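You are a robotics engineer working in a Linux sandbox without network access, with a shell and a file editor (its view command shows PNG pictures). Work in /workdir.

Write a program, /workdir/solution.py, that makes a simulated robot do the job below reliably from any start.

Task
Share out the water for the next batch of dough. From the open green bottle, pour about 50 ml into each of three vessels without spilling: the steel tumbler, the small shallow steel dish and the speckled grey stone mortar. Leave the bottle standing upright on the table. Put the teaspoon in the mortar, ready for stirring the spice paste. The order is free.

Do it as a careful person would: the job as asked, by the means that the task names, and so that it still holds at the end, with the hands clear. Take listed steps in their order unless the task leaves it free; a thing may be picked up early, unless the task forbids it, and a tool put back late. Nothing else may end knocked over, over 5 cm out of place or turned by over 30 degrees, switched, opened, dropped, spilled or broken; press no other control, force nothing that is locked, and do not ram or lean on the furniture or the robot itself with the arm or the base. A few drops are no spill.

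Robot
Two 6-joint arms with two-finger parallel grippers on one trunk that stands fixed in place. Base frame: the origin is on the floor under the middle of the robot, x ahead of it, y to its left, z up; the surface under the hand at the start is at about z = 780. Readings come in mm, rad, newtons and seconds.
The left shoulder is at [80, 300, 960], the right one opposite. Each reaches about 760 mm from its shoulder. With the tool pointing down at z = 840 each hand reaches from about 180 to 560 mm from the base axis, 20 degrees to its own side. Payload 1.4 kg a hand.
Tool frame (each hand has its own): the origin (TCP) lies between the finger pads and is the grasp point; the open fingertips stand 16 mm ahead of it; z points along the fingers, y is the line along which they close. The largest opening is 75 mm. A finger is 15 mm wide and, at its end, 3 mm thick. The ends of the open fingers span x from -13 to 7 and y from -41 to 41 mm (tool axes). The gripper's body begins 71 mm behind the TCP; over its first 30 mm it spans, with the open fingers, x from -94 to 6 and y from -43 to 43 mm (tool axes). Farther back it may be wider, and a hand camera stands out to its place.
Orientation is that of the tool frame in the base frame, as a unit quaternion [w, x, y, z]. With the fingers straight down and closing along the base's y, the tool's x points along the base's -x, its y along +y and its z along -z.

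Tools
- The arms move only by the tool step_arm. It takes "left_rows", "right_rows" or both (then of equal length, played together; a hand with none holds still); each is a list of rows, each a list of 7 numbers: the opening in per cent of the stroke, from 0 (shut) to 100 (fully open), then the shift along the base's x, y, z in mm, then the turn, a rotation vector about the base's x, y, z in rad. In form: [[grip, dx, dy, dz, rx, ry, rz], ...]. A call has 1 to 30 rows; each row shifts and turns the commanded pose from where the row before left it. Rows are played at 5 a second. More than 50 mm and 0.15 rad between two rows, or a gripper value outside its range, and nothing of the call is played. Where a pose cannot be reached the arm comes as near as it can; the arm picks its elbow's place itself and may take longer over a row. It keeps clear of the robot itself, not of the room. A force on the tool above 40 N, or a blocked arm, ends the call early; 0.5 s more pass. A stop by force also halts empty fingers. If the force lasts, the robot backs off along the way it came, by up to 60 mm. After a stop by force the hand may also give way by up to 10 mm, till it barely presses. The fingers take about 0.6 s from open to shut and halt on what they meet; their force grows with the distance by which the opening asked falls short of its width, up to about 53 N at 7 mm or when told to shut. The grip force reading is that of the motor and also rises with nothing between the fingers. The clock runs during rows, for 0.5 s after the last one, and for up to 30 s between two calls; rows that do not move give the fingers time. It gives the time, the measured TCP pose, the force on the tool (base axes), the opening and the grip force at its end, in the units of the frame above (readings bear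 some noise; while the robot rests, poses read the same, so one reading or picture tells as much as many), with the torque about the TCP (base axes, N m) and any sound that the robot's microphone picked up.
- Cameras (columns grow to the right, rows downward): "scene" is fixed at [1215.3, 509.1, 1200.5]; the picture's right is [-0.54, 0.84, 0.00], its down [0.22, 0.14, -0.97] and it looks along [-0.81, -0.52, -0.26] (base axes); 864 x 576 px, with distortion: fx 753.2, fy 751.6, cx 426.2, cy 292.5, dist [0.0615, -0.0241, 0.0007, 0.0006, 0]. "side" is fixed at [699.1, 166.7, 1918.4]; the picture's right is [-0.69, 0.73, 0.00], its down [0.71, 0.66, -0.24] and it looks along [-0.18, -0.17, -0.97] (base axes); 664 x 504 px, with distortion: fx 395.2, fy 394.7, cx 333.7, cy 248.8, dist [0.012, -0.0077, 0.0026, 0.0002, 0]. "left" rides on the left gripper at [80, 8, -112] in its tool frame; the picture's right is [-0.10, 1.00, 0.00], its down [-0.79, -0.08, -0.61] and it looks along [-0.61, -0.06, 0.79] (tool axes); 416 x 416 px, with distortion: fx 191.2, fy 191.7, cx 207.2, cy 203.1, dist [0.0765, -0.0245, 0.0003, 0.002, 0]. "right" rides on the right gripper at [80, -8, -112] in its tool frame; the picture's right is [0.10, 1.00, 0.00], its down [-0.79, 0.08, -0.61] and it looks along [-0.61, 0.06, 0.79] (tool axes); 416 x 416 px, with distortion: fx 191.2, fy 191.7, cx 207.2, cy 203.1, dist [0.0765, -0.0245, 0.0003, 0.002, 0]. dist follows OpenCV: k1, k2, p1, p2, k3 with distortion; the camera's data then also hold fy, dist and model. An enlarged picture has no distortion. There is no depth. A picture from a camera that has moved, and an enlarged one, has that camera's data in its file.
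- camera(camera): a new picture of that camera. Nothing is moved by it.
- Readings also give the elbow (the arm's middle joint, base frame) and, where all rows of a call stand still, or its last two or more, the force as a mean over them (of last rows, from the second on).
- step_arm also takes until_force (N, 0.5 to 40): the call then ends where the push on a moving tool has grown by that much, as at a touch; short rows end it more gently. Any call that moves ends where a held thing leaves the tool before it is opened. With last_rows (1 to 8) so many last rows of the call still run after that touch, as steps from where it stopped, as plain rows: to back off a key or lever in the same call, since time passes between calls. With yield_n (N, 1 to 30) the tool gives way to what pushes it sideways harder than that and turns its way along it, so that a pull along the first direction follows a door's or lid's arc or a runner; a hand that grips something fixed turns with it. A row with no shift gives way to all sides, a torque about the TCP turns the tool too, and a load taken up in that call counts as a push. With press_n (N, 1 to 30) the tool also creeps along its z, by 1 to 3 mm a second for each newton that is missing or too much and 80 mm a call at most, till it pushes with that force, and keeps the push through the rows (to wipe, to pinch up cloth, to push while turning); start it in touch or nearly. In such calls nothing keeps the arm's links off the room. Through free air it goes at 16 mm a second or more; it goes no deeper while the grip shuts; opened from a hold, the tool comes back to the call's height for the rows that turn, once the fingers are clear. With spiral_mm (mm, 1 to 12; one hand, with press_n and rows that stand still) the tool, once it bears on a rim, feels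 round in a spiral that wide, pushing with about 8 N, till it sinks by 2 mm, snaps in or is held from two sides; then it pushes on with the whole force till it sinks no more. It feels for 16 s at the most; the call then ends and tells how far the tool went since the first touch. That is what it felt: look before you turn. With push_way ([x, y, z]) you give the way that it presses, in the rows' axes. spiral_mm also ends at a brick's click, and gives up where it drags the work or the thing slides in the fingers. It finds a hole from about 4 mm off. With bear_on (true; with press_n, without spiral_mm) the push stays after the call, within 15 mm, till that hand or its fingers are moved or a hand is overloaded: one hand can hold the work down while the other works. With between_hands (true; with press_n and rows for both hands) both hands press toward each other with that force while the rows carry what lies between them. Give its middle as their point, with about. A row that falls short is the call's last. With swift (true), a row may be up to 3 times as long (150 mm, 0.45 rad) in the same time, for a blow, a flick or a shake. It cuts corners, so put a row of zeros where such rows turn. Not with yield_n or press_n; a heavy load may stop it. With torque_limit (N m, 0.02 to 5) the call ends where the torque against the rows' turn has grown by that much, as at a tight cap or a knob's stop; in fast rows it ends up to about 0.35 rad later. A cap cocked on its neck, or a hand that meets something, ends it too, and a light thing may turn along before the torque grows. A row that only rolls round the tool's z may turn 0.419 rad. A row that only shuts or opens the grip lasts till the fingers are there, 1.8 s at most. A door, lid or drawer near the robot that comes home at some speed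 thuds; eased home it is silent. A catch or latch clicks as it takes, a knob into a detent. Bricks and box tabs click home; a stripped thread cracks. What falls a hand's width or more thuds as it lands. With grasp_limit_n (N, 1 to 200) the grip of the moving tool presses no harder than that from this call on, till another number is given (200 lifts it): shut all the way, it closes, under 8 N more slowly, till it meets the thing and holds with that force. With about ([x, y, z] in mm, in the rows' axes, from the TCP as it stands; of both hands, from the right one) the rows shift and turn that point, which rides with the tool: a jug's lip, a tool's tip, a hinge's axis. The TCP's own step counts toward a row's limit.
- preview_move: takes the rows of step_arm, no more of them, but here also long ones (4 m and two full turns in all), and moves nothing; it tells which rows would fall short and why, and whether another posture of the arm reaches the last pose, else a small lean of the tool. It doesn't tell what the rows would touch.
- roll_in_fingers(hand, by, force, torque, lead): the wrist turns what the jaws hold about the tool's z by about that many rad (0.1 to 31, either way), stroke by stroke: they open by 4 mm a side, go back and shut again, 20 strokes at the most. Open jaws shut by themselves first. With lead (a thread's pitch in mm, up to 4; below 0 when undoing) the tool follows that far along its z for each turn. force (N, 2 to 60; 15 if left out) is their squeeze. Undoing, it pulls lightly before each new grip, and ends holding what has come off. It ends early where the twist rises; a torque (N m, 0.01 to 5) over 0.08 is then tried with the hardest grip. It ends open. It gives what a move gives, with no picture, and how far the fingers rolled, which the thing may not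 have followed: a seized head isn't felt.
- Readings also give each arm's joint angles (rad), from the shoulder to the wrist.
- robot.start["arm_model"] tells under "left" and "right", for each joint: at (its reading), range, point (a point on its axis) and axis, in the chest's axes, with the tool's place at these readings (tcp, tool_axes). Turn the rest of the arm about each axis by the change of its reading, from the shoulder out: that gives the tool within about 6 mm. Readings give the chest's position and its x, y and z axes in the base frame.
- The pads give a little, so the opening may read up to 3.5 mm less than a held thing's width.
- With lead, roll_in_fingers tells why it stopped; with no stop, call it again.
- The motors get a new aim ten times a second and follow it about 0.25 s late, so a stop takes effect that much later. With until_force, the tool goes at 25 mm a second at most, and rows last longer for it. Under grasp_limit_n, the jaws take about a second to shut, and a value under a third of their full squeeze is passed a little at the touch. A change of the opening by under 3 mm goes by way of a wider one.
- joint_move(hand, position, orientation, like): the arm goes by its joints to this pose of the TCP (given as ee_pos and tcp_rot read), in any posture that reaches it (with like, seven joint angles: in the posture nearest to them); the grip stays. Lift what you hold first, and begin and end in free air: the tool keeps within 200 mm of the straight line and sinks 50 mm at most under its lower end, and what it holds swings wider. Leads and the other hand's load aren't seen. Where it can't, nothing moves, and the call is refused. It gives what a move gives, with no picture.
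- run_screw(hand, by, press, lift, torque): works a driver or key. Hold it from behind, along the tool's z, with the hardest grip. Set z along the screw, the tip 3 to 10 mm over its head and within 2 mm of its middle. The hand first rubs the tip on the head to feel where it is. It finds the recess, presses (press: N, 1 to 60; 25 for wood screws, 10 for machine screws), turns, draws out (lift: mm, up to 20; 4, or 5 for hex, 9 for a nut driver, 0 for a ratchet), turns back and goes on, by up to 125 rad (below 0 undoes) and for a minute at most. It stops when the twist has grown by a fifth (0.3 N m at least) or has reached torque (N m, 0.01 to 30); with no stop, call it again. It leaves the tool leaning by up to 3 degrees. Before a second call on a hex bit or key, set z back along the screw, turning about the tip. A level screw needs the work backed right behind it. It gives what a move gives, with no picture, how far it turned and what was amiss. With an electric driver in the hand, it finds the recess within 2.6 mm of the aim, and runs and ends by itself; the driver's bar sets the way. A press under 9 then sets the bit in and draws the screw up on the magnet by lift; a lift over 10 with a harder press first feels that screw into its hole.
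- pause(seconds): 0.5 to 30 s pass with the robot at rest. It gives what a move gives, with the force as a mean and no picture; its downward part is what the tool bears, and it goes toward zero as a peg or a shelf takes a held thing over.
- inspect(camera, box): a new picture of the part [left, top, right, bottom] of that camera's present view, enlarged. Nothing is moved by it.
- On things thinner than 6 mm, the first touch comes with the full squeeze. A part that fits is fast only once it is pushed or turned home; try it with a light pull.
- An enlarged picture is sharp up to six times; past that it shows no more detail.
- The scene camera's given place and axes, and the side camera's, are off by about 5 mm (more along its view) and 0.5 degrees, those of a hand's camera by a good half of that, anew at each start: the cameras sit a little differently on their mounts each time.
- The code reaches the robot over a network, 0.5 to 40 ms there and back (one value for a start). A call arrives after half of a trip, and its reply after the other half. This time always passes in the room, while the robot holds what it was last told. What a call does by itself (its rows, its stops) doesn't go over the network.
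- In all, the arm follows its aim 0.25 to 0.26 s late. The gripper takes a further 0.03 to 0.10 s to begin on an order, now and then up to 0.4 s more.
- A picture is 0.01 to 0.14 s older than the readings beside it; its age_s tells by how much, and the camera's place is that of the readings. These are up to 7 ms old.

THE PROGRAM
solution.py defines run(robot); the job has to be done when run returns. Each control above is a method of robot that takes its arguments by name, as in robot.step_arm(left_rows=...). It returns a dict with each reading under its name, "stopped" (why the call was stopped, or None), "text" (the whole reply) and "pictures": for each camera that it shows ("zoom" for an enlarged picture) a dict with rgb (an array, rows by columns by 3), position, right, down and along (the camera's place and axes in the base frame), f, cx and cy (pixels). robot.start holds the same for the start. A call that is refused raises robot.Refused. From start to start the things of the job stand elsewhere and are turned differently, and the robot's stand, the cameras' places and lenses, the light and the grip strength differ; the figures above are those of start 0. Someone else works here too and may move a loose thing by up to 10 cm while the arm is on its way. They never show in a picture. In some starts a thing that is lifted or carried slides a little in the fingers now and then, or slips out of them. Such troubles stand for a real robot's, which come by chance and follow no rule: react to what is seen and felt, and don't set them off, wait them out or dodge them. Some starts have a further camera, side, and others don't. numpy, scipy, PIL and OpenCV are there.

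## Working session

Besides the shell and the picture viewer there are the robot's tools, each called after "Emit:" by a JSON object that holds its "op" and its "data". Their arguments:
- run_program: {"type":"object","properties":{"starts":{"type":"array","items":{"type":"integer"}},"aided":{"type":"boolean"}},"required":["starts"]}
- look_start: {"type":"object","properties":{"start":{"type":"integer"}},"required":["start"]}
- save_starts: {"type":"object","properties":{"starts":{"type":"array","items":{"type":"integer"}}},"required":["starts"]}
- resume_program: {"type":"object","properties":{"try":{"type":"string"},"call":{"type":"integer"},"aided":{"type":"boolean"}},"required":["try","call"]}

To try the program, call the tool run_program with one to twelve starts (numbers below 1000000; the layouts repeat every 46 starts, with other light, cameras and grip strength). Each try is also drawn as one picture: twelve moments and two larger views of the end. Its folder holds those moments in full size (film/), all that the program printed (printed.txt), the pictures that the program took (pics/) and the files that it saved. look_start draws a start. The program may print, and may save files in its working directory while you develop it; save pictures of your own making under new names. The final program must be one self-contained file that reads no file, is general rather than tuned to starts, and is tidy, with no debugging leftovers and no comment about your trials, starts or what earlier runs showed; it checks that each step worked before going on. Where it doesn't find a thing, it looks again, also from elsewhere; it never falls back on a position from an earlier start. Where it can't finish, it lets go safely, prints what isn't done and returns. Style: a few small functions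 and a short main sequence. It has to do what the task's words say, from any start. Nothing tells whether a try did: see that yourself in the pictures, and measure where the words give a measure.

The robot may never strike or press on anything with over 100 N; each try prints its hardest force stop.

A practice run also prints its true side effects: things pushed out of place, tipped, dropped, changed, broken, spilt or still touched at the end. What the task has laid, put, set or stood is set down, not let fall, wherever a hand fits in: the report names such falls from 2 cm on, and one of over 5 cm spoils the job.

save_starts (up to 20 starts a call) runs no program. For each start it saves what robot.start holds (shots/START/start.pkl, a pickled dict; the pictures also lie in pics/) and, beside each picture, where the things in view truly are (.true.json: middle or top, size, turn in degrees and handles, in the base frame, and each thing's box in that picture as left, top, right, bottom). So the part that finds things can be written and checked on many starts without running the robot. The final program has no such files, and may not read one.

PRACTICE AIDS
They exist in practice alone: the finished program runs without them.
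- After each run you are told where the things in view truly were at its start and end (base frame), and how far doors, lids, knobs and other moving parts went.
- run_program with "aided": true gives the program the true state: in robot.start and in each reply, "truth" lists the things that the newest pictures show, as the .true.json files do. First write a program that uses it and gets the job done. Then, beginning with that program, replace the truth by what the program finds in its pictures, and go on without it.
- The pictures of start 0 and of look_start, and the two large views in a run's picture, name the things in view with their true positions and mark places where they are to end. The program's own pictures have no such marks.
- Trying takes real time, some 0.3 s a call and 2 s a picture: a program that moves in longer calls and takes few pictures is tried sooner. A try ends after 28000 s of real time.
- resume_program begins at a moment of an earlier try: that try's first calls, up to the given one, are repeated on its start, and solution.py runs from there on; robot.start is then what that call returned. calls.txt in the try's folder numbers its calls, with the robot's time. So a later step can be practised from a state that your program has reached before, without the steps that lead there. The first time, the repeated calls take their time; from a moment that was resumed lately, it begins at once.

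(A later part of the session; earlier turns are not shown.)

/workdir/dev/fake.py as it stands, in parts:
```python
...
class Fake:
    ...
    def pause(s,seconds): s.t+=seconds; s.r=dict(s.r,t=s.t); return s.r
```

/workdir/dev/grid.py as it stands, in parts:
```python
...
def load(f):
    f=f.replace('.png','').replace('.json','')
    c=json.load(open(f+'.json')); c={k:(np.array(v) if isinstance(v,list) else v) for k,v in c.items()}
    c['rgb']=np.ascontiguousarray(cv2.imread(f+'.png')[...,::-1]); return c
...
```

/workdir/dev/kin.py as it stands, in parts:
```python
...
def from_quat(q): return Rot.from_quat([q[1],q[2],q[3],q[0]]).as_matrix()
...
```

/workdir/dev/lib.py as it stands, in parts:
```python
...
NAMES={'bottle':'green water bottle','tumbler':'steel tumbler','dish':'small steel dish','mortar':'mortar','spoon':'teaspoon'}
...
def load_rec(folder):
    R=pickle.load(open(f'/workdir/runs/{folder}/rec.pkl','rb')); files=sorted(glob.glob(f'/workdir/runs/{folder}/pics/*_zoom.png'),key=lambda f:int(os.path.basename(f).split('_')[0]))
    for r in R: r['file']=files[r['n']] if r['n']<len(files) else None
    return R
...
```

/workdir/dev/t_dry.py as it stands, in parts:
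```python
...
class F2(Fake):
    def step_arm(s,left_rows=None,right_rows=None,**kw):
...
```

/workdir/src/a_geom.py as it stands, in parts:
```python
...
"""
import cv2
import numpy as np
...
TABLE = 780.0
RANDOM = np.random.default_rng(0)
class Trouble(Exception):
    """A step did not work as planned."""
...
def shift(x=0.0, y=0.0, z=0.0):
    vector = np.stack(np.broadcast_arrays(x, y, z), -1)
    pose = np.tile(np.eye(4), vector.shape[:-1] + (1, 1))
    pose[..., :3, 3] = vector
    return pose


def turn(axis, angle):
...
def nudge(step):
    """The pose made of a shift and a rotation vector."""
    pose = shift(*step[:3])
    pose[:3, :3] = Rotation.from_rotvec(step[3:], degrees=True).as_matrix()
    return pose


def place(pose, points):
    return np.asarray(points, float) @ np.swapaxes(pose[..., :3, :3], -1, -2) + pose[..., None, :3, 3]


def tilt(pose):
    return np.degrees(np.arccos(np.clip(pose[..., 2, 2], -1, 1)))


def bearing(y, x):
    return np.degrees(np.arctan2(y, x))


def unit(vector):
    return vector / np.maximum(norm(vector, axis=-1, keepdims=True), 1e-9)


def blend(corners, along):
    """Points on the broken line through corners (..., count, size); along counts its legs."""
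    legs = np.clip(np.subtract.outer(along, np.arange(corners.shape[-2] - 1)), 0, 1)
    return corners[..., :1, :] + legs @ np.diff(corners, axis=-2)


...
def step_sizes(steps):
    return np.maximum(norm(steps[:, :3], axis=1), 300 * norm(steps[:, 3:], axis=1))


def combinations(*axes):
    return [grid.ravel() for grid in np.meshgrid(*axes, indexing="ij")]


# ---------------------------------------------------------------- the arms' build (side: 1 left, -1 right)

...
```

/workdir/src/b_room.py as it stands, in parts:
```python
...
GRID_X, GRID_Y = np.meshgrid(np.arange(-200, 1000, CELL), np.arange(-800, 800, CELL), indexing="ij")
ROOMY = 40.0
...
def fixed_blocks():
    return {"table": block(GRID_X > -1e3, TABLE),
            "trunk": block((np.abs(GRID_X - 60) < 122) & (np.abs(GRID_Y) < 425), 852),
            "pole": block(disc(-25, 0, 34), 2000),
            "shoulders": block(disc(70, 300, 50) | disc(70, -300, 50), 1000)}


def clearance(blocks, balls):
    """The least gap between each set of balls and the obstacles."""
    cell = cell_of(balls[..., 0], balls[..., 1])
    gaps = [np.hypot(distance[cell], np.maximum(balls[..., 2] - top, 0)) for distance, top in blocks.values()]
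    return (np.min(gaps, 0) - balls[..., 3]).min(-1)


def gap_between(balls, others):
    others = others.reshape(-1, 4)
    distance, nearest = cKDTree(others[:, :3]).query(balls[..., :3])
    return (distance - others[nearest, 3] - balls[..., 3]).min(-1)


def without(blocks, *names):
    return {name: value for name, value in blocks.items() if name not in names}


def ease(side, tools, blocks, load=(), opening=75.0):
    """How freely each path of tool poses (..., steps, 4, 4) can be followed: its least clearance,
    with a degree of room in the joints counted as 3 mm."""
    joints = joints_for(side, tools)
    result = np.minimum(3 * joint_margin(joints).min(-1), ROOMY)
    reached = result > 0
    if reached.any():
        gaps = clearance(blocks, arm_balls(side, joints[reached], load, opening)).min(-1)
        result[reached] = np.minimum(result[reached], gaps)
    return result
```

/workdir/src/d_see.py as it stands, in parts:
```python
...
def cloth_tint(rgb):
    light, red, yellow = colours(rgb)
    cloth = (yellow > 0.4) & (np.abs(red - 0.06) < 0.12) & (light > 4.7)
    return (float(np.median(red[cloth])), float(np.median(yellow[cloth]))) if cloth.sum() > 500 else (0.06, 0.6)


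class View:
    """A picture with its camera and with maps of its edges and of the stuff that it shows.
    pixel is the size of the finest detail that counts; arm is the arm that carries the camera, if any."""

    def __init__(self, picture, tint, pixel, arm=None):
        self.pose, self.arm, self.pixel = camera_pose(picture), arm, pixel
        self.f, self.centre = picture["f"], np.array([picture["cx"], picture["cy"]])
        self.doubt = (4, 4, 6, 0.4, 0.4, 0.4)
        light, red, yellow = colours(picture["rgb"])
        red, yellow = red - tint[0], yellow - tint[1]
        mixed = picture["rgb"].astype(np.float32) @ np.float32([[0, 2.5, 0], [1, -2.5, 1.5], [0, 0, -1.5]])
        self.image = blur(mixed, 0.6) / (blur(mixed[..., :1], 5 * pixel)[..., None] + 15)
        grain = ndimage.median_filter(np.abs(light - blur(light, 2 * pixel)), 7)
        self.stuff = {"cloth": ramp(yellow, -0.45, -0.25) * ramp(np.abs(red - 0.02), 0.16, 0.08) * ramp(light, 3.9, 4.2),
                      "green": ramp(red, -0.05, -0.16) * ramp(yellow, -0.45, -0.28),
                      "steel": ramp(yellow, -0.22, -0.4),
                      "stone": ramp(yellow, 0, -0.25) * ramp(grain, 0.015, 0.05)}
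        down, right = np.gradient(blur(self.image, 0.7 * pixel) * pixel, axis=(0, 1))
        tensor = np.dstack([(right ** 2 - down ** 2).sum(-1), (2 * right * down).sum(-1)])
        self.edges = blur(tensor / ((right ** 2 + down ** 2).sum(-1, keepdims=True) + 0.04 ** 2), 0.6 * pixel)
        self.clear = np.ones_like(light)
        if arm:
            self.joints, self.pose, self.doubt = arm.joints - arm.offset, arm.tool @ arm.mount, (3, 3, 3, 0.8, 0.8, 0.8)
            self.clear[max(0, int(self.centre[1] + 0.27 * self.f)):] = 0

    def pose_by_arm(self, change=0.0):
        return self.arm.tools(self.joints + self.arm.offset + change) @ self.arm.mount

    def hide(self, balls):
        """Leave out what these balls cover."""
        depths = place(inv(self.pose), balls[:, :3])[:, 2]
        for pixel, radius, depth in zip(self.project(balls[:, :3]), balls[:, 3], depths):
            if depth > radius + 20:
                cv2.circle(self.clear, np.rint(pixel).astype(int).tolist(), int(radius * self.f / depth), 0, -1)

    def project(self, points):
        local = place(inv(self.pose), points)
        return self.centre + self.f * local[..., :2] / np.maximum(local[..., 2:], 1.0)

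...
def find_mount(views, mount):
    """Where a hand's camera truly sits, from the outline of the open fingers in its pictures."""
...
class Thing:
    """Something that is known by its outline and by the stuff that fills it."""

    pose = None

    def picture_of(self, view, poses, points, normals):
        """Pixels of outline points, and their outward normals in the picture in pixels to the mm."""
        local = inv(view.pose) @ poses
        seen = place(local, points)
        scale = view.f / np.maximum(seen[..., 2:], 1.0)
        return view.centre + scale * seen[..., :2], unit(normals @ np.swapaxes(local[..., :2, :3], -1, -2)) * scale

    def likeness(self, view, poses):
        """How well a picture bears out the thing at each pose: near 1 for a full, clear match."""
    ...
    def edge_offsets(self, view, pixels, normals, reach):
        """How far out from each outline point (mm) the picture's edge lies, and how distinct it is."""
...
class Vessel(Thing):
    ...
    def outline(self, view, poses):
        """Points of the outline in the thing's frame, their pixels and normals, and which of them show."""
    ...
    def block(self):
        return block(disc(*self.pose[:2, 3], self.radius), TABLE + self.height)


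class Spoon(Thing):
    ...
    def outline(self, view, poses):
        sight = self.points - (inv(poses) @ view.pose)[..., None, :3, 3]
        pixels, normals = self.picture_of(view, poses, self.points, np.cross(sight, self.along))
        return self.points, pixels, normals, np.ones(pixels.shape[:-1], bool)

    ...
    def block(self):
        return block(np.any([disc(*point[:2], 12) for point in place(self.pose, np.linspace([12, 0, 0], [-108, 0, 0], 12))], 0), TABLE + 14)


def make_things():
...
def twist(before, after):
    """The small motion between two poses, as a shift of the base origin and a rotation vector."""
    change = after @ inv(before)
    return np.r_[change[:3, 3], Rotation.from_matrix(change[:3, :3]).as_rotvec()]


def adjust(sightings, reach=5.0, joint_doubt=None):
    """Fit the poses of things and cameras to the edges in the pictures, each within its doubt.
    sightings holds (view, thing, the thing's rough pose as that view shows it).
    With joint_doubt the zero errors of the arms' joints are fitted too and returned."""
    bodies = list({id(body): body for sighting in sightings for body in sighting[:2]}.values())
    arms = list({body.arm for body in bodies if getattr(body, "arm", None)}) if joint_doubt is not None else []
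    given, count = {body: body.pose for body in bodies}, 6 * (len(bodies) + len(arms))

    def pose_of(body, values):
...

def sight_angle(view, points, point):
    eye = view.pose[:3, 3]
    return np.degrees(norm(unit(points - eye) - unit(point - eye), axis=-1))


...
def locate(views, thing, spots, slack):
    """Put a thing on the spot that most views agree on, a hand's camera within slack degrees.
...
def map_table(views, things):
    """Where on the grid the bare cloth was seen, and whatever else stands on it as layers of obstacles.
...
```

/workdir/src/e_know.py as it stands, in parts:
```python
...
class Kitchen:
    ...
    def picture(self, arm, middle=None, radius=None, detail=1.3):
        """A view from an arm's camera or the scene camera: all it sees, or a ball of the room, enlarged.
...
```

View /workdir/v/g.png

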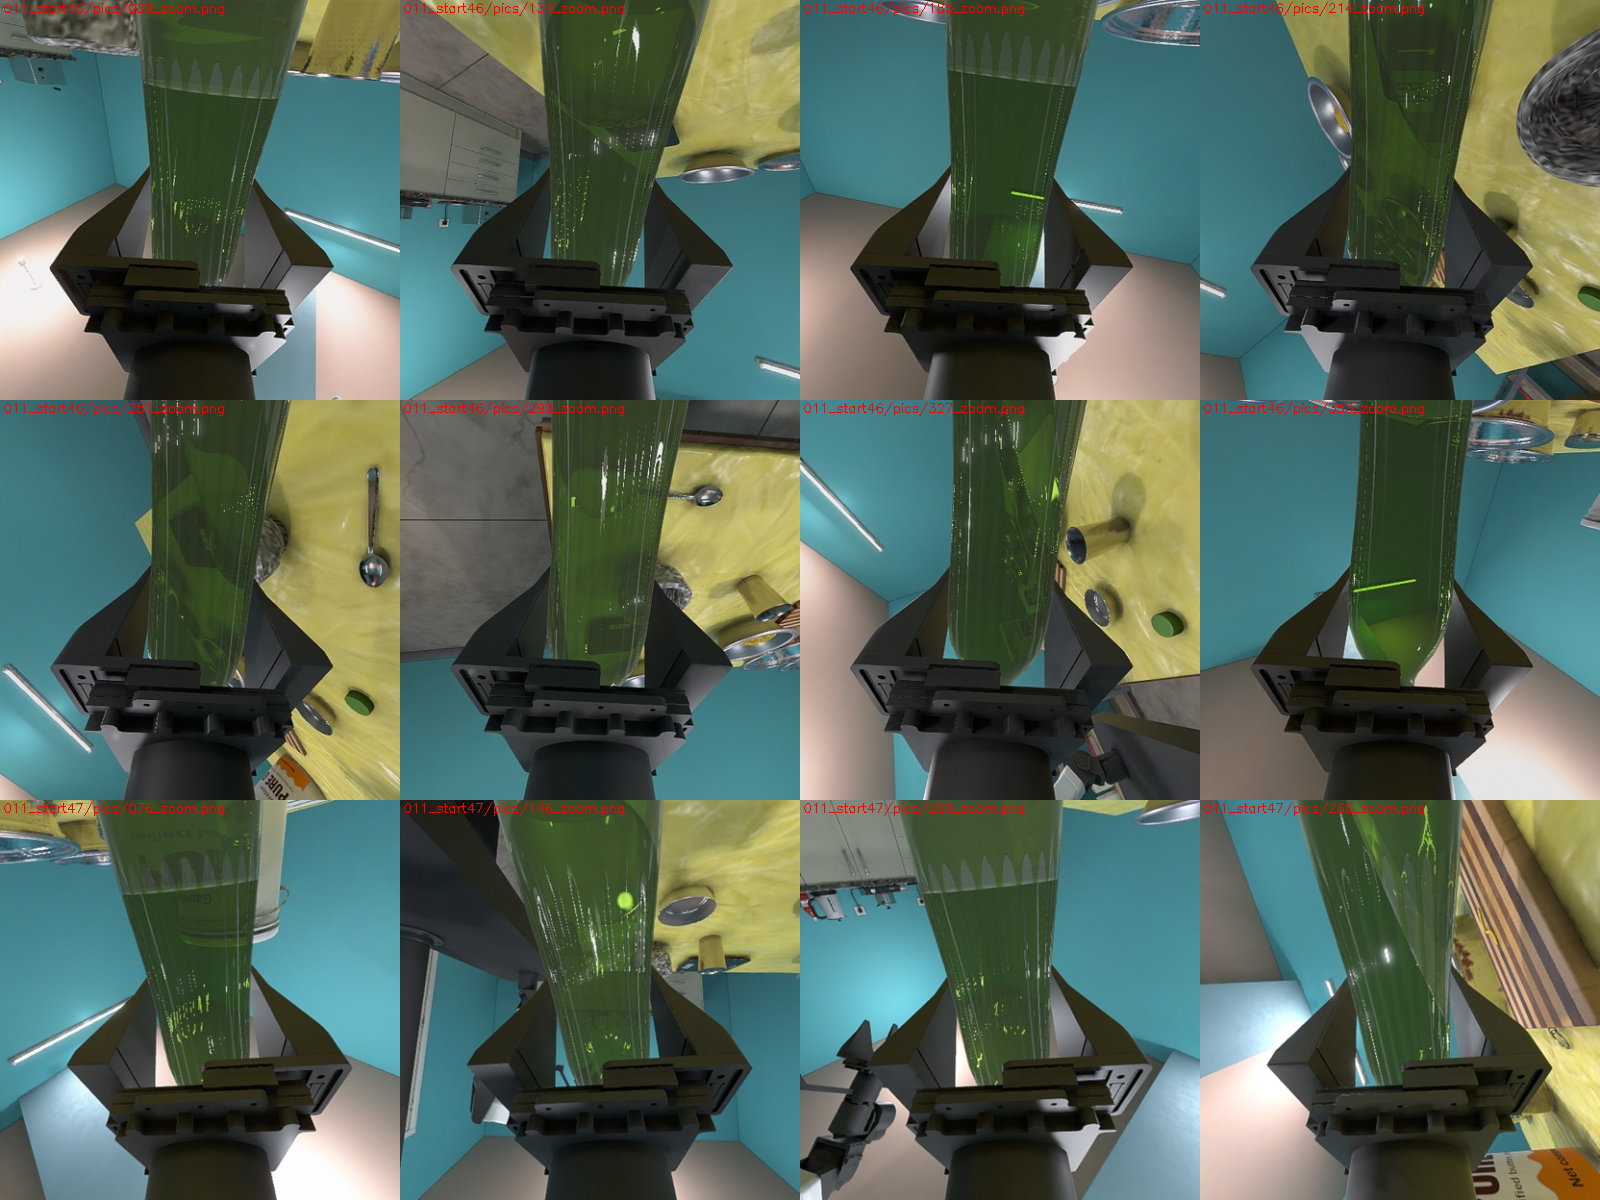

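```bash
cd /workdir && cp -r src src_old1 && cat dev/fake.py dev/t_plan.py dev/t_dry.py && python3 - <<'E'
import re
p='src/a_geom.py'; s=open(p).read()
s=s[:s.index("# ---------------------------------------------------------------- the arms' build")]
s+='''# ---------------------------------------------------------------- the robot's build

UPPER_ARM, FOREARM, WRIST, TOOL = 264.0, 252.3, 74.0, shift(44.1, 0, 166.4)
CHEST = shift(60, 0, 960)
JOINT_RANGE = np.array([[-110, 110], [-65, 118], [8, 161], [-74, 101.7], [-88, 88], [-118, 118]])
ARM_BALLS = {0: [(0, 0, 190, 50), (0, 0, 264, 52)],
             1: [(0, 0, z, 44) for z in (60, 125, 190, 250)],
             2: [(0, 0, 35, 45), (0, 0, 74, 45), (-66, 0, 72, 42)]}
HAND_BALLS = [(-44, 0, -140, 38), (-44, 0, -100, 36), (88, 0, -122, 19), (45, 0, -122, 12)] + [
    (x, y, -64, 24) for x in (-18, -72) for y in (-20, 20)]
FINGER_BALLS = np.array([(-12, 16, -48, 22), (-50, 10, -46, 18), (-83, 8, -48, 14), (-16, 6, -14, 19), (-1, 2, 7, 9)])


def link_poses(seat, joints):
    """Poses of upper arm, forearm, wrist and tool for an arm that sits at this pose."""
    swing, shoulder, elbow, pitch, yaw, roll = np.moveaxis(joints, -1, 0)
    upper = seat @ turn("z", swing) @ shift(20) @ turn("y", shoulder)
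    fore = upper @ shift(z=UPPER_ARM) @ turn("y", elbow)
    wrist = fore @ shift(z=FOREARM) @ turn("y", pitch)
    return upper, fore, wrist, wrist @ shift(z=WRIST) @ turn("x", yaw) @ turn("z", roll) @ TOOL


def solve_joints(seat, tool):
    """Inverse kinematics; a pose out of reach gives a negative elbow angle."""
    hand = inv(seat) @ tool @ inv(TOOL)
    swing = bearing(hand[..., 1, 3], hand[..., 0, 3])
    hand = turn("z", -swing) @ hand
    pitch = (bearing(hand[..., 0, 2], hand[..., 2, 2]) + 60) % 360 - 60
    out = hand[..., 0, 3] - 20 - WRIST * np.sin(np.radians(pitch))
    up = hand[..., 2, 3] - WRIST * np.cos(np.radians(pitch))
    cosine = (out ** 2 + up ** 2 - UPPER_ARM ** 2 - FOREARM ** 2) / (2 * UPPER_ARM * FOREARM)
    elbow = np.arccos(np.clip(cosine, -1, 1)) - np.maximum(cosine - 1, 0)
    shoulder = bearing(out, up) - bearing(FOREARM * np.sin(elbow), UPPER_ARM + FOREARM * np.cos(elbow))
    yaw = -np.degrees(np.arcsin(np.clip(hand[..., 1, 2], -1, 1)))
    elbow = np.degrees(elbow)
    return np.stack([swing, shoulder, elbow, pitch - shoulder - elbow, yaw, bearing(hand[..., 1, 0], hand[..., 1, 1])], -1)


def joint_margin(joints):
    return np.minimum(joints - JOINT_RANGE[:, 0], JOINT_RANGE[:, 1] - joints).min(-1)


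def place_balls(pose, balls):
    balls = np.array(balls, float).reshape(-1, 4)
    centres = place(pose, balls[:, :3])
    return np.concatenate([centres, np.broadcast_to(balls[:, 3:], centres.shape[:-1] + (1,))], -1)


class Errors:
    """How far the robot's own figures are off, six numbers to a part, as learnt from the pictures so far.
    spread is a root of their covariance."""

    DOUBTS = {"chest": (10, 6, 2, 0.3, 0.7, 0.2), "scene": (4, 4, 6, 0.4, 0.4, 0.4)}
    for side in ("left", "right"):
        DOUBTS.update({side + " seat": (1, 1, 1, 0.1, 0.1, 0), side + " joints": (0.2, 0.3, 0.3, 2.5, 2, 2),
                       side + " camera": (1.2, 1.2, 1.2, 0.3, 0.3, 0.3)})

    def __init__(self):
        self.spread = np.diag(np.ravel(list(self.DOUBTS.values())))
        self.values = np.zeros(len(self.spread))

    def __getitem__(self, part):
        return self.values.reshape(-1, 6)[list(self.DOUBTS).index(part)]
'''
open(p,'w').write(s)

p='src/b_room.py'; s=open(p).read()
s=s[:s.index("\n\ndef ease(")]
open(p,'w').write(s)
E
cat > src/c_arm.py <<'E'


# ---------------------------------------------------------------- moving an arm

BOTTLE_BALLS = [(0, 0, z, 38) for z in range(28, 200, 33)] + [(0, 0, 214, 28), (0, 0, 244, 19)]
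SPOON_BALLS = [(5, 0, 7, 20), (-40, 0, 7, 12)]


def camera_pose(picture):
    pose = np.eye(4)
    pose[:3] = np.transpose([picture[key] for key in ("right", "down", "along", "position")])
    return pose


class Arm:
    """One arm. Joint angles are as the motors read them, poses as they truly are; bias makes up for the sag of
    the soft joints. bottle and spoon are the poses of these in the tool frame while they are held."""

    def __init__(self, robot, name, errors):
        self.robot, self.name, self.errors, self.side = robot, name, errors, 1 if name == "left" else -1
        self.reading, self.grip, self.bottle, self.spoon = robot.start, 100, None, None
        self.drawn_seat, self.bias = CHEST @ shift(y=300 * self.side), np.zeros(6)
        self.command = self.goal = self.joints
        self.mount = inv(self.tool) @ camera_pose(robot.start["pictures"][name])

    @property
    def joints(self):
        w, x, y, z = self.reading[self.name + "_tcp_rot"]
        pose = shift(*self.reading[self.name + "_ee_pos"])
        pose[:3, :3] = Rotation.from_quat([x, y, z, w]).as_matrix()
        return solve_joints(self.drawn_seat, pose)

    @property
    def seat(self):
        return CHEST @ nudge(self.errors["chest"]) @ shift(y=300 * self.side) @ nudge(self.errors[self.name + " seat"])

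    @property
    def tool(self):
        return self.tools(self.joints)

    @property
    def opening(self):
        return self.reading[self.name + "_opening"]

    def links(self, joints):
        return link_poses(self.seat, joints + self.errors[self.name + " joints"])

    def tools(self, joints):
        return self.links(joints)[3]

    def camera(self, joints):
        return self.tools(joints) @ self.mount @ nudge(self.errors[self.name + " camera"])

    def joints_for(self, tools):
        return solve_joints(self.seat, tools) - self.errors[self.name + " joints"]

    def mirrored(self, joints):
        """The joint position that matches one given for the right arm."""
        return np.array(joints, float) * [-self.side, 1, 1, 1, -self.side, -self.side]

    def balls(self, joints, load=(), opening=75.0):
        """Balls (x, y, z, radius) that cover the arm, its hand and a load given in the tool frame."""
        links, finger = self.links(joints), FINGER_BALLS + [0, opening / 2, 0, 0]
        parts = [place_balls(links[k], balls) for k, balls in ARM_BALLS.items()]
        return np.concatenate(parts + [place_balls(links[3], [*HAND_BALLS, *finger, *finger * [1, -1, 1, 1], *load])], -2)

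    def loaded_balls(self, joints):
        return self.balls(joints, [ball for pose, balls in ((self.bottle, BOTTLE_BALLS), (self.spoon, SPOON_BALLS))
                                   if pose is not None for ball in place_balls(pose, balls)])

    def ease(self, tools, blocks, load=(), opening=75.0):
        """How freely each path of tool poses (..., steps, 4, 4) can be followed: its least clearance,
        with a degree of room in the joints counted as 3 mm."""
        joints = self.joints_for(tools)
        result = np.minimum(3 * joint_margin(joints).min(-1), ROOMY)
        reached = result > 0
        if reached.any():
            gaps = clearance(blocks, self.balls(joints[reached], load, opening)).min(-1)
            result[reached] = np.minimum(result[reached], gaps)
        return result

    def play(self, steps, **options):
        rows = [[self.grip, *step] for step in np.asarray(steps, float).tolist()]
        self.reading = self.robot.step_arm(**{self.name + "_rows": rows}, **options)
        if self.reading["stopped"]:
            self.command = self.goal = self.joints
            raise Trouble(f"the {self.name} arm was stopped ({self.reading['stopped']})")

    def wait(self, seconds):
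        self.reading = self.robot.pause(seconds=seconds)

    def jaws(self, grip, **options):
        self.grip = grip
        self.play(np.zeros((3, 6)), **options)

    def follow(self, path, speed=150):
        """Go through joint positions at an even speed (mm a second)."""
        def steps_at(marks):
            return steps_between(link_poses(self.drawn_seat, blend(corners, marks))[3])

        corners = np.vstack([self.command, np.clip(path + self.bias, *JOINT_RANGE.T)])
        along = np.linspace(0, len(path), 300)
        way = np.cumsum([0, *step_sizes(steps_at(along)) + 1e-6])
        steps = steps_at(np.interp(np.linspace(0, way[-1], int(5 * way[-1] / speed) + 2), way, along))
        self.command, self.goal = corners[-1], path[-1]
        for first in range(0, len(steps), 30):
            self.play(steps[first:first + 30])

    def move(self, *tools, speed=150):
        """Take the tool along straight lines through the given poses."""
        poses = np.array([self.tools(self.goal), *tools])
        parts = np.linspace(0, 1, 7)[1:]
        path = [shift(*start[:3, 3]) @ nudge(part * np.r_[step[:3], np.degrees(step[3:])]) @ shift(*-start[:3, 3]) @ start
                for start, step in zip(poses, steps_between(poses)) for part in parts]
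        self.follow(self.joints_for(np.array(path)), speed)

    def settle(self, within=4.0):
        """Correct the bias till the readings agree with the goal."""
        for _ in range(4):
            if step_sizes(steps_between(np.array([self.tool, self.tools(self.goal)])))[0] < within:
                return
            self.bias = np.clip(self.bias + 0.8 * (self.goal - self.joints), -8, 8)
            self.follow(self.goal[None], 80)

    def relax(self):
        """Stay in place and stop bearing or pressing."""
        self.bias = np.zeros(6)
        self.follow(self.joints[None], 60)

    def room(self, joints, blocks, others):
        balls = self.loaded_balls(joints)
        room = np.minimum(clearance(blocks, balls), gap_between(balls, others))
        if self.bottle is not None:
            room = np.minimum(room, 4 * (84 - tilt(self.tools(joints) @ self.bottle)))
        return room

    def travel(self, goal, blocks, others):
        """Go to a joint position by a short way that keeps off the obstacles and spills nothing."""
        best = blend(np.array([self.goal, goal]), np.linspace(0, 1, 4))
        for spread in (0, 30, 30, 15, 8):
            ways = np.tile(best, (150 if spread else 1, 1, 1))
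            ways[1:, 1:3] += spread * RANDOM.normal(size=(len(ways) - 1, 2, 6)) * RANDOM.random((len(ways) - 1, 1, 1))
            ways[1:, 1:3] = np.clip(ways[1:, 1:3], JOINT_RANGE[:, 0] + 3, JOINT_RANGE[:, 1] - 3)
            paths = blend(ways, np.linspace(0, 3, 40))
            rooms = self.room(paths, blocks, others)
            strides = norm(np.diff(paths, axis=1) * [2, 2, 1.5, 1, 1, 0.7], axis=-1)
            index = (strides * (1 + (np.maximum(55 - rooms[:, 1:], 0) / 10) ** 2)).sum(-1).argmin()
            best, room = ways[index], rooms[index]
            if room.min() > 50:
                break
        if room.min() < min(15, room[0], max(room[-1], 0)) - 5:
            raise Trouble(f"no free way for the {self.name} arm")
        self.follow(best[1:], 195 if self.bottle is None else 160)
E
python3 - <<'E'
p='/workdir/src/d_see.py'; s=open(p).read()
def rep(a,b):
    global s
    assert a in s,a
    s=s.replace(a,b)
rep('''    pixel is the size of the finest detail that counts; arm is the arm that carries the camera, if any."""

    def __init__(self, picture, tint, pixel, arm=None):
        self.pose, self.arm, self.pixel = camera_pose(picture), arm, pixel
        self.f, self.centre = picture["f"], np.array([picture["cx"], picture["cy"]])
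        self.doubt = (4, 4, 6, 0.4, 0.4, 0.4)
''','''    pixel is the size of the finest detail that counts; anchor gives the camera's pose by the errors as they are
    known; arm is the arm that carries the camera, if any."""

    def __init__(self, picture, tint, pixel, anchor, arm):
        self.pose, self.anchor, self.arm, self.pixel = anchor(), anchor, arm, pixel
        self.f, self.centre = picture["f"], np.array([picture["cx"], picture["cy"]])
        self.doubt = (1, 1, 1, 0.25, 0.25, 0.25) if arm else (0.5, 0.5, 0.5, 0.03, 0.03, 0.03)
''')
rep('''            self.joints, self.pose, self.doubt = arm.joints - arm.offset, arm.tool @ arm.mount, (3, 3, 3, 0.8, 0.8, 0.8)
''','')
rep('''    def pose_by_arm(self, change=0.0):
        return self.arm.tools(self.joints + self.arm.offset + change) @ self.arm.mount

''','')
rep('''    pose = None

''','''    pose, anchor = None, None

''')
a=s.index('def adjust('); b=s.index('def sight_angle')
s=s[:a]+'''def adjust(errors, sightings, reach=5.0):
    """Fit the robot's errors and the poses of things and cameras to the edges in the pictures, each within its doubt.
    sightings holds (view, thing, the thing's rough pose as that view shows it). A body with an anchor hangs on it."""
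    bodies = list({id(body): body for sighting in sightings for body in sighting[:2]}.values())
    known, shared = errors.values, len(errors.values)
    given, count = [body.pose for body in bodies], shared + 6 * len(bodies)
    hung = [inv(body.anchor()) @ body.pose if body.anchor else np.eye(4) for body in bodies]

    def poses_at(values):
        errors.values = known + errors.spread @ values[:shared]
        return [(body.anchor() if body.anchor else pose) @ nudge(own * body.doubt) @ local
                for body, pose, local, own in zip(bodies, given, hung, values[shared:].reshape(-1, 6))]

    levers = [[100 * twist(*pair) for pair in zip(given, poses_at(step))] for step in np.eye(count) / 100]
    levers, values = dict(zip(bodies, np.transpose(levers, (1, 2, 0)))), np.zeros(count)
    for stage, search in enumerate((reach, reach, reach / 2, 2.5)):
        matches = []
        for view, thing, rough in sightings:
            points, pixels, normals, shown = thing.outline(view, thing.pose if stage else rough)
            offsets, distinct = thing.edge_offsets(view, pixels, normals, search)
            matches.append((view, thing, points, pixels + offsets[:, None] * normals, normals, shown * distinct))
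        for tolerance in (1.5, 1.5, 1.0) if stage else (30, 10, 4, 2):
            matrix, vector = np.eye(count), -values
            for view, thing, points, targets, normals, weight in matches:
                points = place(thing.pose, points)
                pixels, scale = view.project(points), norm(normals, axis=1) + 1e-9
                miss = ((targets - pixels) * normals).sum(1) / scale ** 2
                plane = np.c_[normals, -((pixels - view.centre) * normals).sum(1) / view.f] @ view.pose[:3, :3].T / scale[:, None]
                rows = np.c_[plane, np.cross(points, plane)] @ (levers[thing] - levers[view])
                noise = np.hypot(0.8, view.pixel * 0.7 / scale)
                weight = weight / (noise ** 2 + (miss / tolerance) ** 2) / 3
                matrix, vector = matrix + (rows.T * weight) @ rows, vector + (rows.T * weight) @ miss
            values = values + np.linalg.solve(matrix, vector)
            for body, pose in zip(bodies, poses_at(values)):
                body.pose = pose
    errors.spread = errors.spread @ np.linalg.cholesky(inv(matrix)[:shared, :shared])


'''+s[b:]
open(p,'w').write(s)
E
```

```text
"""A kinematic stand-in for the robot, to test planning offline."""
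import pickle,numpy as np
from scipy.spatial.transform import Rotation as Rot
class Fake:
    Refused=RuntimeError
    def __init__(s,start):
        s.start=pickle.load(open(f'/workdir/shots/{start}/start.pkl','rb')); s.r={k:v for k,v in s.start.items() if k!='pictures'}; s.t=0; s.trace=[]
    def step_arm(s,left_rows=None,right_rows=None,**kw):
        s.r=dict(s.r)
        for h,rows in(('left',left_rows),('right',right_rows)):
            if not rows: continue
            assert len(rows)<=30
            p=np.array(s.r[h+'_ee_pos'],float); q=s.r[h+'_tcp_rot']; R=Rot.from_quat([*q[1:],q[0]])
            for r in rows:
                assert np.linalg.norm(r[1:4])<=50 and np.linalg.norm(r[4:])<=.15,r
                p=p+r[1:4]; R=Rot.from_rotvec(r[4:])*R
            q=R.as_quat(); s.r[h+'_ee_pos']=p; s.r[h+'_tcp_rot']=[q[3],*q[:3]]; s.t+=len(rows)*.2+.5
        s.r['t']=s.t
        return s.r
    def pause(s,seconds): s.t+=seconds; s.r=dict(s.r,t=s.t); return s.r
from lib import *
def kitchen_for(s):
    k=Kitchen(Fake(s)); P=true_poses(s); T=truth(s)
    for n,p in P.items(): k.things[n].pose=p
    k.standing=set(P); k.fixtures=fixed_blocks()
    t=T.get('work table',dict(top=[780,300,780],size=[1760,1070],yaw=-90)); R=inv(shift(*t['top'])@turn('z',t['yaw'])); L=place(R,np.dstack([GRID_X,GRID_Y,GRID_X*0]))
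    k.bare=(np.abs(L[...,0])<t['size'][0]/2)&(np.abs(L[...,1])<t['size'][1]/2)
    for n,t in T.items():
        if n in NAMES.values() or 'foot_top_z' not in t or abs(t['foot_top_z'][0]-780)>6: continue
        L=place(inv(shift(*t['centre'])@turn('z',t['yaw'])),np.dstack([GRID_X,GRID_Y,GRID_X*0]))
        fp=np.hypot(L[...,0],L[...,1])<t['size'][0]/2 if 'bowl' in n else (np.abs(L[...,0])<t['size'][0]/2)&(np.abs(L[...,1])<t['size'][1]/2)
        if fp.any(): k.fixtures[n]=block(fp,t['foot_top_z'][1])
    return k
if __name__=='__main__':
  for s in range(36):
    k=kitchen_for(s); o=f'{s:2d} '; t0=time.time()
    for a in k.arms:
        o+=f'| {a.name[0]} body {grasp_ease(k,a,BODY):3.0f} neck {grasp_ease(k,a,NECK):3.0f} '
        for n,st in(('mortar',95),('tumbler',98),('dish',104)):
            e,l,sp=plan_pour(k,a,n,st); o+=f'{n[0]} {e:3.0f}'+(f' h{l[2,3]-k.things[n].height:.0f} y{bearing(l[1,0],l[0,0]):.0f} s{sp} ' if e>0 else ' ')
    print(o,f'{time.time()-t0:.1f}')
import lib, t_plan
from t_plan import *
G=lib.__dict__
class F2(Fake):
    def step_arm(s,left_rows=None,right_rows=None,**kw):
        super().step_arm(left_rows,right_rows)
        for h,rows in(('left',left_rows),('right',right_rows)):
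            if rows:
                g=rows[-1][0]
                if g>0: s.r[h+'_opening']=g*.75
                elif 'grasp_limit_n' in kw: z=s.r[h+'_ee_pos'][2]-780; s.r[h+'_opening']=6 if z<50 else 70 if z<200 else 32
                a=[a for a in K.arms if a.name==h][0]; a.reading=s.r
                b=a.balls(); g=gap_between(b,K.other(a).balls())
                if g<20: import traceback; print(h,round(g),[f.name for f in traceback.extract_stack()][-7:-1],a.tool[:3,3],K.other(a).tool[:3,3],K.other(a).joints)
                s.low=min(s.low,gap_between(b,K.other(a).balls())); s.n+=1
        s.r['stopped']=None
        return s.r
t_plan.Fake=F2
Kitchen.picture=lambda *a,**k:[]
Kitchen.examine=lambda *a:0.
Kitchen.find_again=lambda *a:[1]
def fh(self,arm,views): self.things['bottle'].pose=arm.tool@arm.bottle; return [1]
Kitchen.find_held=fh
G['adjust']=lambda *a,**k:{}
G['read_water']=lambda k,a:getattr(k,'expected',175)
G['check_spoon']=lambda *a:None
log=[]
for n in('lift_bottle','stand_bottle','lift_spoon','lay_spoon_handy'):
    def wrap(f,n):
        def g(k,*a):
            r=f(k,*a); log.append(n.replace('_bottle','')+(':'+a[0].name[0] if n!='lay_spoon_handy' else '')+('N' if n=='lift_bottle' and a[1] is NECK else '')+(str(k.things['bottle'].pose[:2,3].astype(int)) if n=='stand_bottle' else '')); return r
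        return g
    G[n]=wrap(G[n],n)
for s in [int(x) for x in sys.argv[1:]] or range(36):
    K=kitchen_for(s); K.robot.low=999; K.robot.n=0; t0=time.time(); log.clear()
    G['Kitchen']=lambda r:K
    G['run'](K.robot); print(s,f'sim {K.robot.t:.0f}s calls {K.robot.n} cpu {time.time()-t0:.0f} gap {K.robot.low:.0f}',*log,flush=True)
```

```bash
cd /workdir && cat > src/e_know.py <<'E'


# ---------------------------------------------------------------- what the robot knows of its workplace

PARK = (-35, -25, 75, 70, 0, 0)
LOOKOUTS = np.array([(-10, -25, 68, 97, 0, 0), (15, -40, 82, 96, -10, 0), (50, -23, 69, 96, -5, -108), (-20, -18, 70, 96, 5, -95)])
SURE = 0.3


def table_spots(step):
    """Points of the table's plane within the arms' reach."""
    x, y = combinations(np.arange(200, 900, step), np.arange(-640, 641, step))
    return np.c_[x, y, np.full(len(x), TABLE)][np.hypot(x - 60, np.abs(y) - 300) < 830]


def sight_line(eye, target):
    """Balls along each line of sight, ending short of the target."""
    points = blend(np.stack(np.broadcast_arrays(eye, target - 15 * unit(target - eye)), -2), np.linspace(0.1, 1, 16))
    return np.concatenate([points, np.zeros(points.shape[:-1] + (1,))], -1)


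class Kitchen:
    def __init__(self, robot):
        pictures = robot.start["pictures"]
        self.robot, self.errors, self.things = robot, Errors(), make_things()
        self.arms = Arm(robot, "right", self.errors), Arm(robot, "left", self.errors)
        self.lenses = {name: (picture["f"], np.array([picture["cx"], picture["cy"]]), np.array(picture["rgb"].shape[1::-1]))
                       for name, picture in pictures.items()}
        self.tints = {name: cloth_tint(picture["rgb"]) for name, picture in pictures.items()}
        self.bare, self.fixtures = None, {**fixed_blocks(), "unknown": block(GRID_X > 200, 1040)}
        self.standing, self.done, self.water, self.targets = set(), set(), None, {}

    def scene(self):
        return camera_pose(self.robot.start["pictures"]["scene"]) @ nudge(self.errors["scene"])

    def other(self, arm):
        return self.arms[arm is self.arms[0]]

    def blocks(self, *leave_out):
        return without({**self.fixtures, **{name: self.things[name].block() for name in self.standing}}, *leave_out)

    def free_spots(self, step, radius, *leave_out):
        """Spots of bare cloth with room for something round, and how much room is to spare."""
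        spots, blocks = table_spots(step), {**self.blocks(*leave_out), "table": block(~self.bare, TABLE)}
        spare = clearance(blocks, place_balls(shift(*spots.T), [(0, 0, 0, radius)]))
        usable = (spare > 20) & (np.abs(spots[:, 1]) < 480)
        return spots[usable], spare[usable]

    def go(self, arm, joints):
        other = self.other(arm)
        if np.abs(joints - arm.goal).max() > 3:
            arm.travel(joints, self.blocks(), other.loaded_balls(other.joints))

    def go_to(self, arm, tool):
        self.go(arm, arm.joints_for(tool))

    def park(self, arm):
        self.go(arm, arm.mirrored(PARK))

    def go_both(self, arm, joints, other_joints):
        """Move both arms, one after the other, in an order that keeps them apart."""
        other = self.other(arm)
        way, other_way = (each.loaded_balls(np.linspace(each.goal, goal, 9)) for each, goal in ((arm, joints), (other, other_joints)))
        first, last = (min(gap_between(way, other_way[k]).min(), gap_between(other_way, way[-1 - k]).min()) for k in (0, -1))
        if max(first, last) < 15:
            self.park(other)
        elif last > first:
            self.go(other, other_joints)
        self.go(arm, joints)
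        self.go(other, other_joints)

    def picture(self, arm, middle=None, radius=None, detail=1.3):
        """A view from an arm's camera or the scene camera: all it sees, or a ball of the room, enlarged.
        The list is empty if the ball is out of sight."""
        name, anchor = (arm.name, partial(arm.camera, arm.joints)) if arm else ("scene", self.scene)
        f, centre, size = self.lenses[name]
        box, depth = [0, 0, *size], 500
        if middle is not None:
            x, y, depth = place(inv(anchor()), [middle])[0]
            depth = max(depth, 60)
            pixel, half = centre + f * np.array([x, y]) / depth, f * radius / depth
            box = np.r_[np.clip(pixel - half, 0, size), np.clip(pixel + half, 0, size)]
            if (box[2:] - box[:2]).min() < half / 2:
                return []
        picture = self.robot.inspect(camera=name, box=[int(edge) for edge in box])["pictures"]["zoom"]
        view = View(picture, self.tints[name], max(1, detail * picture["f"] / depth) if middle is not None else 1 if arm else 1.3, anchor, arm)
        for each in self.arms:
            if each is not arm or arm.bottle is None:
                view.hide(each.balls(each.joints, opening=each.opening) + [0, 0, 0, 4 * (each is arm)])
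        return [view]

    def look_round(self, jitter):
        views = []
        for arm in self.arms:
            if arm.bottle is not None or arm.spoon is not None:
                continue
            self.park(self.other(arm))
            own = []
            for joints in LOOKOUTS + jitter * RANDOM.normal(size=LOOKOUTS.shape) * [2, 0.3, 0, 0, 1, 2]:
                self.go(arm, arm.mirrored(np.clip(joints, JOINT_RANGE[:, 0] + 3, JOINT_RANGE[:, 1] - 3)))
                own += self.picture(arm)
            if self.bare is None:
                arm.mount = find_mount(own, arm.mount)
            views += own
        self.park(self.arms[1])
        return views + self.picture(None)

    def need(self, *names):
        """Make sure that the places of these things are known."""
        if not self.standing >= set(names):
            self.survey(set(names))
        if not self.standing >= set(names):
            raise Trouble("cannot find the " + " and the ".join(set(names) - self.standing))

    def survey(self, needed):
        """Find the things, the robot's errors, and whatever else is on the table."""
        vessels = ["tumbler", "dish", "mortar"] + ["bottle"] * all(arm.bottle is None for arm in self.arms)
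        views, spots = [], table_spots(6)
        for jitter in (0, 8, 8):
            views = [view for view in views if view.arm] + self.look_round(jitter)
            for slack in (4, 1.5):
                for view in views:
                    view.pose = view.anchor()
                sightings = {name: locate(views, self.things[name], spots, slack) for name in vessels + ["spoon"] * (slack < 4)}
                self.standing = {name for name in sightings if self.things[name].votes > SURE}
                adjust(self.errors, [sighting for name in sorted(self.standing) for sighting in sightings[name]], learn=slack < 4)
            if self.standing >= needed:
                break
        self.bare, clutter = map_table(views, [self.things[name] for name in self.standing])
        self.fixtures = {**fixed_blocks(), **clutter}
E
sed -i 's/^import cv2$/from functools import partial\n\nimport cv2/' src/a_geom.py
python3 - <<'E'
p='/workdir/src/d_see.py'; s=open(p).read()
s=s.replace("def adjust(errors, sightings, reach=5.0):","def adjust(errors, sightings, reach=5.0, learn=True):")
s=s.replace("    errors.spread = errors.spread @ np.linalg.cholesky(inv(matrix)[:shared, :shared])","    if learn:\n        errors.spread = errors.spread @ np.linalg.cholesky(inv(matrix)[:shared, :shared])")
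open(p,'w').write(s)
E
cat > dev/replay.py <<'E'
from lib import *
class Replay(Fake):
    """Feeds recorded pictures to a Kitchen."""
    def __init__(s,folder):
        s.n=int(folder.split('start')[1]); super().__init__(s.n%46); s.R=load_rec(folder); s.next=None
        P=s.start['pictures']
        for name in('scene','left','right'):
            P[name]=dict(P[name],rgb=cv2.imread(f'/workdir/runs/{folder}/pics/000_{name}.png')[...,::-1].copy())
        P['scene'].update({k:v for k,v in [r for r in s.R if r['name']=='scene'][0]['pic'].items() if k=='position'})
        import json; j=json.load(open(f'/workdir/runs/{folder}/pics/000_scene.json')); P['scene'].update({k:j[k] for k in('position','right','down','along')})
        s.K=Kitchen(s); s.given={a.name:a.mount for a in s.K.arms}
    def set_joints(s,a,q):
        T=link_poses(a.drawn_seat,q)[3]; q=Rotation.from_matrix(T[:3,:3]).as_quat()
        a.reading=dict(a.reading); a.reading.update({a.name+'_ee_pos':T[:3,3],a.name+'_tcp_rot':[q[3],*q[:3]]}); a.goal=a.joints
    def view(s,k,pixel=None):
        r=s.R[k]; K=s.K; arm={a.name:a for a in K.arms}.get(r['name'])
        if 'joints' in r:
            for a in K.arms: s.set_joints(a,r['joints'][a.name])
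        elif arm: s.set_joints(arm,solve_joints(arm.drawn_seat,camera_pose(r['pic'])@inv(s.given[arm.name])))
        rgb=cv2.imread(r['file'])[...,::-1].copy()
        v=View({**r['pic'],'rgb':rgb},r['tint'],pixel or r['pixel'],partial(arm.camera,arm.joints) if arm else K.scene,arm); v.rgb=rgb
        if not(arm and r['tools'][arm.name][1] is not None): v.clear=np.unpackbits(r['clear'])[:v.clear.size].reshape(v.clear.shape).astype(np.float32)
        return v
    def survey(s):
        K=s.K
        def look(j):
            views=[s.view(k) for k in range(9)]
            for a in K.arms: a.mount=find_mount([v for v in views if v.arm is a],a.mount)
            s.views=views; return views
        K.look_round=look; K.survey(set())
    def true(s,k,name): return np.array(s.R[k]['truth'][NAMES[name]]['centre'])
E
cat > dev/t_sv.py <<'E'
from replay import *
for folder in sys.argv[1:]:
    t0=time.time(); P=Replay(folder); P.survey(); K=P.K
    print(folder,f'{time.time()-t0:.0f}s',*[f"{n} {place(t.pose,[(-47*(n=='spoon'),0,0)])[0,:2]-P.true(8,n)[:2]}" for n,t in K.things.items() if n in K.standing])
    sd=norm(K.errors.spread,axis=1).reshape(-1,6)
    for k,part in enumerate(Errors.DOUBTS): print('   ',part,K.errors[part],'+-',sd[k])
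    f=f'/workdir/runs/{folder}/truefit.pkl'
    if os.path.exists(f):
        T=pickle.load(open(f,'rb')); C=pickle.load(open(f'/workdir/runs/{folder}/calib.pkl','rb')); a={a.name:a for a in K.arms}[C[0]['name']]
        Q=np.array([c['raw'] for c in C]); true=link_poses(CHEST@nudge(T['base'])@shift(y=300*a.side),Q+T['off'])[3]; d=a.tools(Q)@inv(true)
        e=a.tools(Q)[:,:3,3]-true[:,:3,3]; r=np.degrees(Rotation.from_matrix(d[:,:3,:3]).as_rotvec())
        print('  TRUE',T['base'],T['off'],'\n  tool err mean',e.mean(0),'sd',e.std(0),'rot',r.mean(0),r.std(0))
E
cd dev; mv ../src/f_job.py ../src/g_spoon.py /tmp/; python3 t_sv.py 011_start0 011_start3 011_start46 011_start47; mv /tmp/f_job.py /tmp/g_spoon.py ../src/
```

```text
011_start0 14s bottle [14.71 -1.32] tumbler [14.21  1.22] dish [11.73  0.32] mortar [17.76  0.87] spoon [16.36 -1.1 ]
    chest [ 4.04 -7.36 -1.09 -0.12 -0.03 -0.36] +- [5.67 4.68 1.32 0.17 0.29 0.18]
    scene [ 3.14 -0.42 -2.06 -0.01 -0.53 -0.66] +- [3.69 2.8  4.89 0.15 0.23 0.13]
    left seat [ 1.19  0.29 -0.09  0.03  0.02  0.  ] +- [0.98 0.96 0.95 0.1  0.1  0.  ]
    left joints [ 0.08  0.44  0.18  0.65 -1.76  1.65] +- [0.2  0.25 0.28 0.43 0.32 0.4 ]
    left camera [ 0.01 -0.44 -0.1  -0.49 -0.45 -0.31] +- [1.03 1.06 1.06 0.19 0.23 0.27]
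    right seat [-1.15 -0.49 -0.18 -0.05 -0.02  0.  ] +- [0.98 0.96 0.94 0.1  0.1  0.  ]
    right joints [ 0.06 -0.26 -0.15 -3.71 -1.87  2.42] +- [0.19 0.24 0.28 0.35 0.33 0.39]
    right camera [-0.12  0.84  0.46 -0.47 -0.12 -0.01] +- [0.95 0.97 1.02 0.16 0.2  0.26]
  TRUE [-17.34  -6.1   -2.09  -0.33  -1.14  -0.  ] [-0.05  0.22  0.04 -4.36 -1.42  1.94] 
  tool err mean [18.58 -2.54 -4.69] sd [1.16 0.86 1.91] rot [ 0.67  1.14 -0.11] [0.13 0.28 0.26]
011_start3 15s bottle [-2.78  1.45] tumbler [-2.68  1.97] dish [-5.05  1.99] mortar [-0.59  0.55] spoon [-1.81 -0.26]
    chest [-0.19 -0.01 -0.28  0.01 -0.11 -0.19] +- [5.54 4.64 1.38 0.18 0.29 0.18]
    scene [ 0.04  1.33  0.73  0.02 -0.61 -0.51] +- [3.71 2.44 4.56 0.13 0.23 0.14]
    left seat [ 0.59  0.49 -0.45 -0.    0.    0.  ] +- [0.98 0.95 0.96 0.1  0.1  0.  ]
    left joints [ 0.07  0.22  0.21  3.01 -0.63 -1.92] +- [0.2  0.26 0.28 0.42 0.32 0.4 ]
    left camera [ 0.07 -0.12  0.34 -0.34 -0.2  -0.22] +- [0.96 1.04 1.05 0.19 0.23 0.26]
    right seat [-0.59 -0.49  0.38  0.05 -0.01  0.  ] +- [0.98 0.95 0.95 0.1  0.1  0.  ]
    right joints [-0.01 -0.14 -0.21  0.22 -0.99  0.87] +- [0.2  0.26 0.28 0.37 0.32 0.42]
    right camera [-0.64  1.28 -0.12 -0.39 -0.24 -0.06] +- [1.04 1.04 1.09 0.17 0.2  0.27]
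  TRUE [-2.5  -2.17 -1.09  0.01 -0.78 -0.  ] [-0.19  0.09  0.17 -0.6  -0.87  0.44] 
  tool err mean [ 0.6   1.94 -1.21] sd [0.91 0.63 1.21] rot [ 0.34  0.85 -0.09] [0.14 0.22 0.16]
011_start46 20s bottle [ 7.21 -1.67] tumbler [6.28 1.32] dish [3.27 0.02] mortar [11.07  1.13] spoon [10.15 -1.88]
    chest [-3.78 -8.04 -2.34 -0.07 -0.05 -0.26] +- [5.54 4.71 1.31 0.17 0.28 0.18]
    scene [ 2.94  0.87 -3.04 -0.15 -0.08 -0.7 ] +- [3.68 2.81 4.77 0.14 0.23 0.14]
    left seat [ 1.    0.15 -0.19  0.03  0.02  0.  ] +- [0.98 0.95 0.95 0.1  0.1  0.  ]
    left joints [ 0.07  0.39  0.2   0.81 -1.78  1.38] +- [0.2  0.25 0.28 0.43 0.32 0.4 ]
    left camera [ 0.2  -0.45  0.02 -0.61 -0.2  -0.15] +- [1.02 1.05 1.06 0.19 0.23 0.27]
    right seat [-1.04 -0.37 -0.39 -0.05 -0.02  0.  ] +- [0.98 0.95 0.94 0.1  0.1  0.  ]
    right joints [ 0.09 -0.31 -0.12 -3.89 -1.93  2.43] +- [0.19 0.24 0.28 0.35 0.32 0.39]
    right camera [ 0.14  0.97  0.81 -0.45 -0.16 -0.09] +- [0.95 0.97 1.02 0.16 0.2  0.26]
  TRUE [-17.07  -6.27  -1.81  -0.4   -1.13  -0.  ] [ 0.07  0.03 -0.24 -4.42 -1.22  3.21] 
  tool err mean [10.73 -3.16 -9.34] sd [1.27 1.02 2.18] rot [0.03 1.41 0.58] [0.45 0.43 0.13]
011_start47 16s bottle [ 9.19 -2.91] tumbler [ 9.82 -2.58] dish [ 9.06 -1.67] mortar [ 9.92 -2.17] spoon [ 7.47 -3.37]
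    chest [ 2.11 -1.7   0.31  0.16 -0.25 -0.05] +- [5.65 4.69 1.32 0.19 0.29 0.19]
    scene [ 0.85  0.57  0.62 -0.03 -0.01 -0.04] +- [3.69 3.12 4.7  0.16 0.23 0.19]
    left seat [ 0.17 -0.15 -0.02  0.03  0.01  0.  ] +- [0.98 0.96 0.96 0.1  0.1  0.  ]
    left joints [ 0.05  0.15  0.03 -0.28 -0.63 -0.54] +- [0.2  0.26 0.28 0.43 0.34 0.42]
    left camera [-0.01 -0.01  0.   -0.39 -0.1  -0.09] +- [1.08 1.07 1.07 0.19 0.23 0.27]
    right seat [-0.15  0.1   0.1  -0.   -0.01  0.  ] +- [0.98 0.96 0.94 0.1  0.1  0.  ]
    right joints [-0.04  0.18 -0.02 -1.95  0.45  0.75] +- [0.2  0.24 0.28 0.36 0.33 0.39]
    right camera [-0.95 -0.21 -0.26 -0.32  0.24  0.37] +- [0.93 1.   1.03 0.16 0.21 0.25]
  TRUE [-0.28  0.26 -2.19 -0.   -0.41 -0.  ] [-0.19 -0.29 -0.29  0.22 -0.38 -0.43] 
  tool err mean [ 3.49 -0.59 -1.94] sd [1.21 0.62 1.49] rot [0.23 0.4  0.42] [0.16 0.09 0.05]
```

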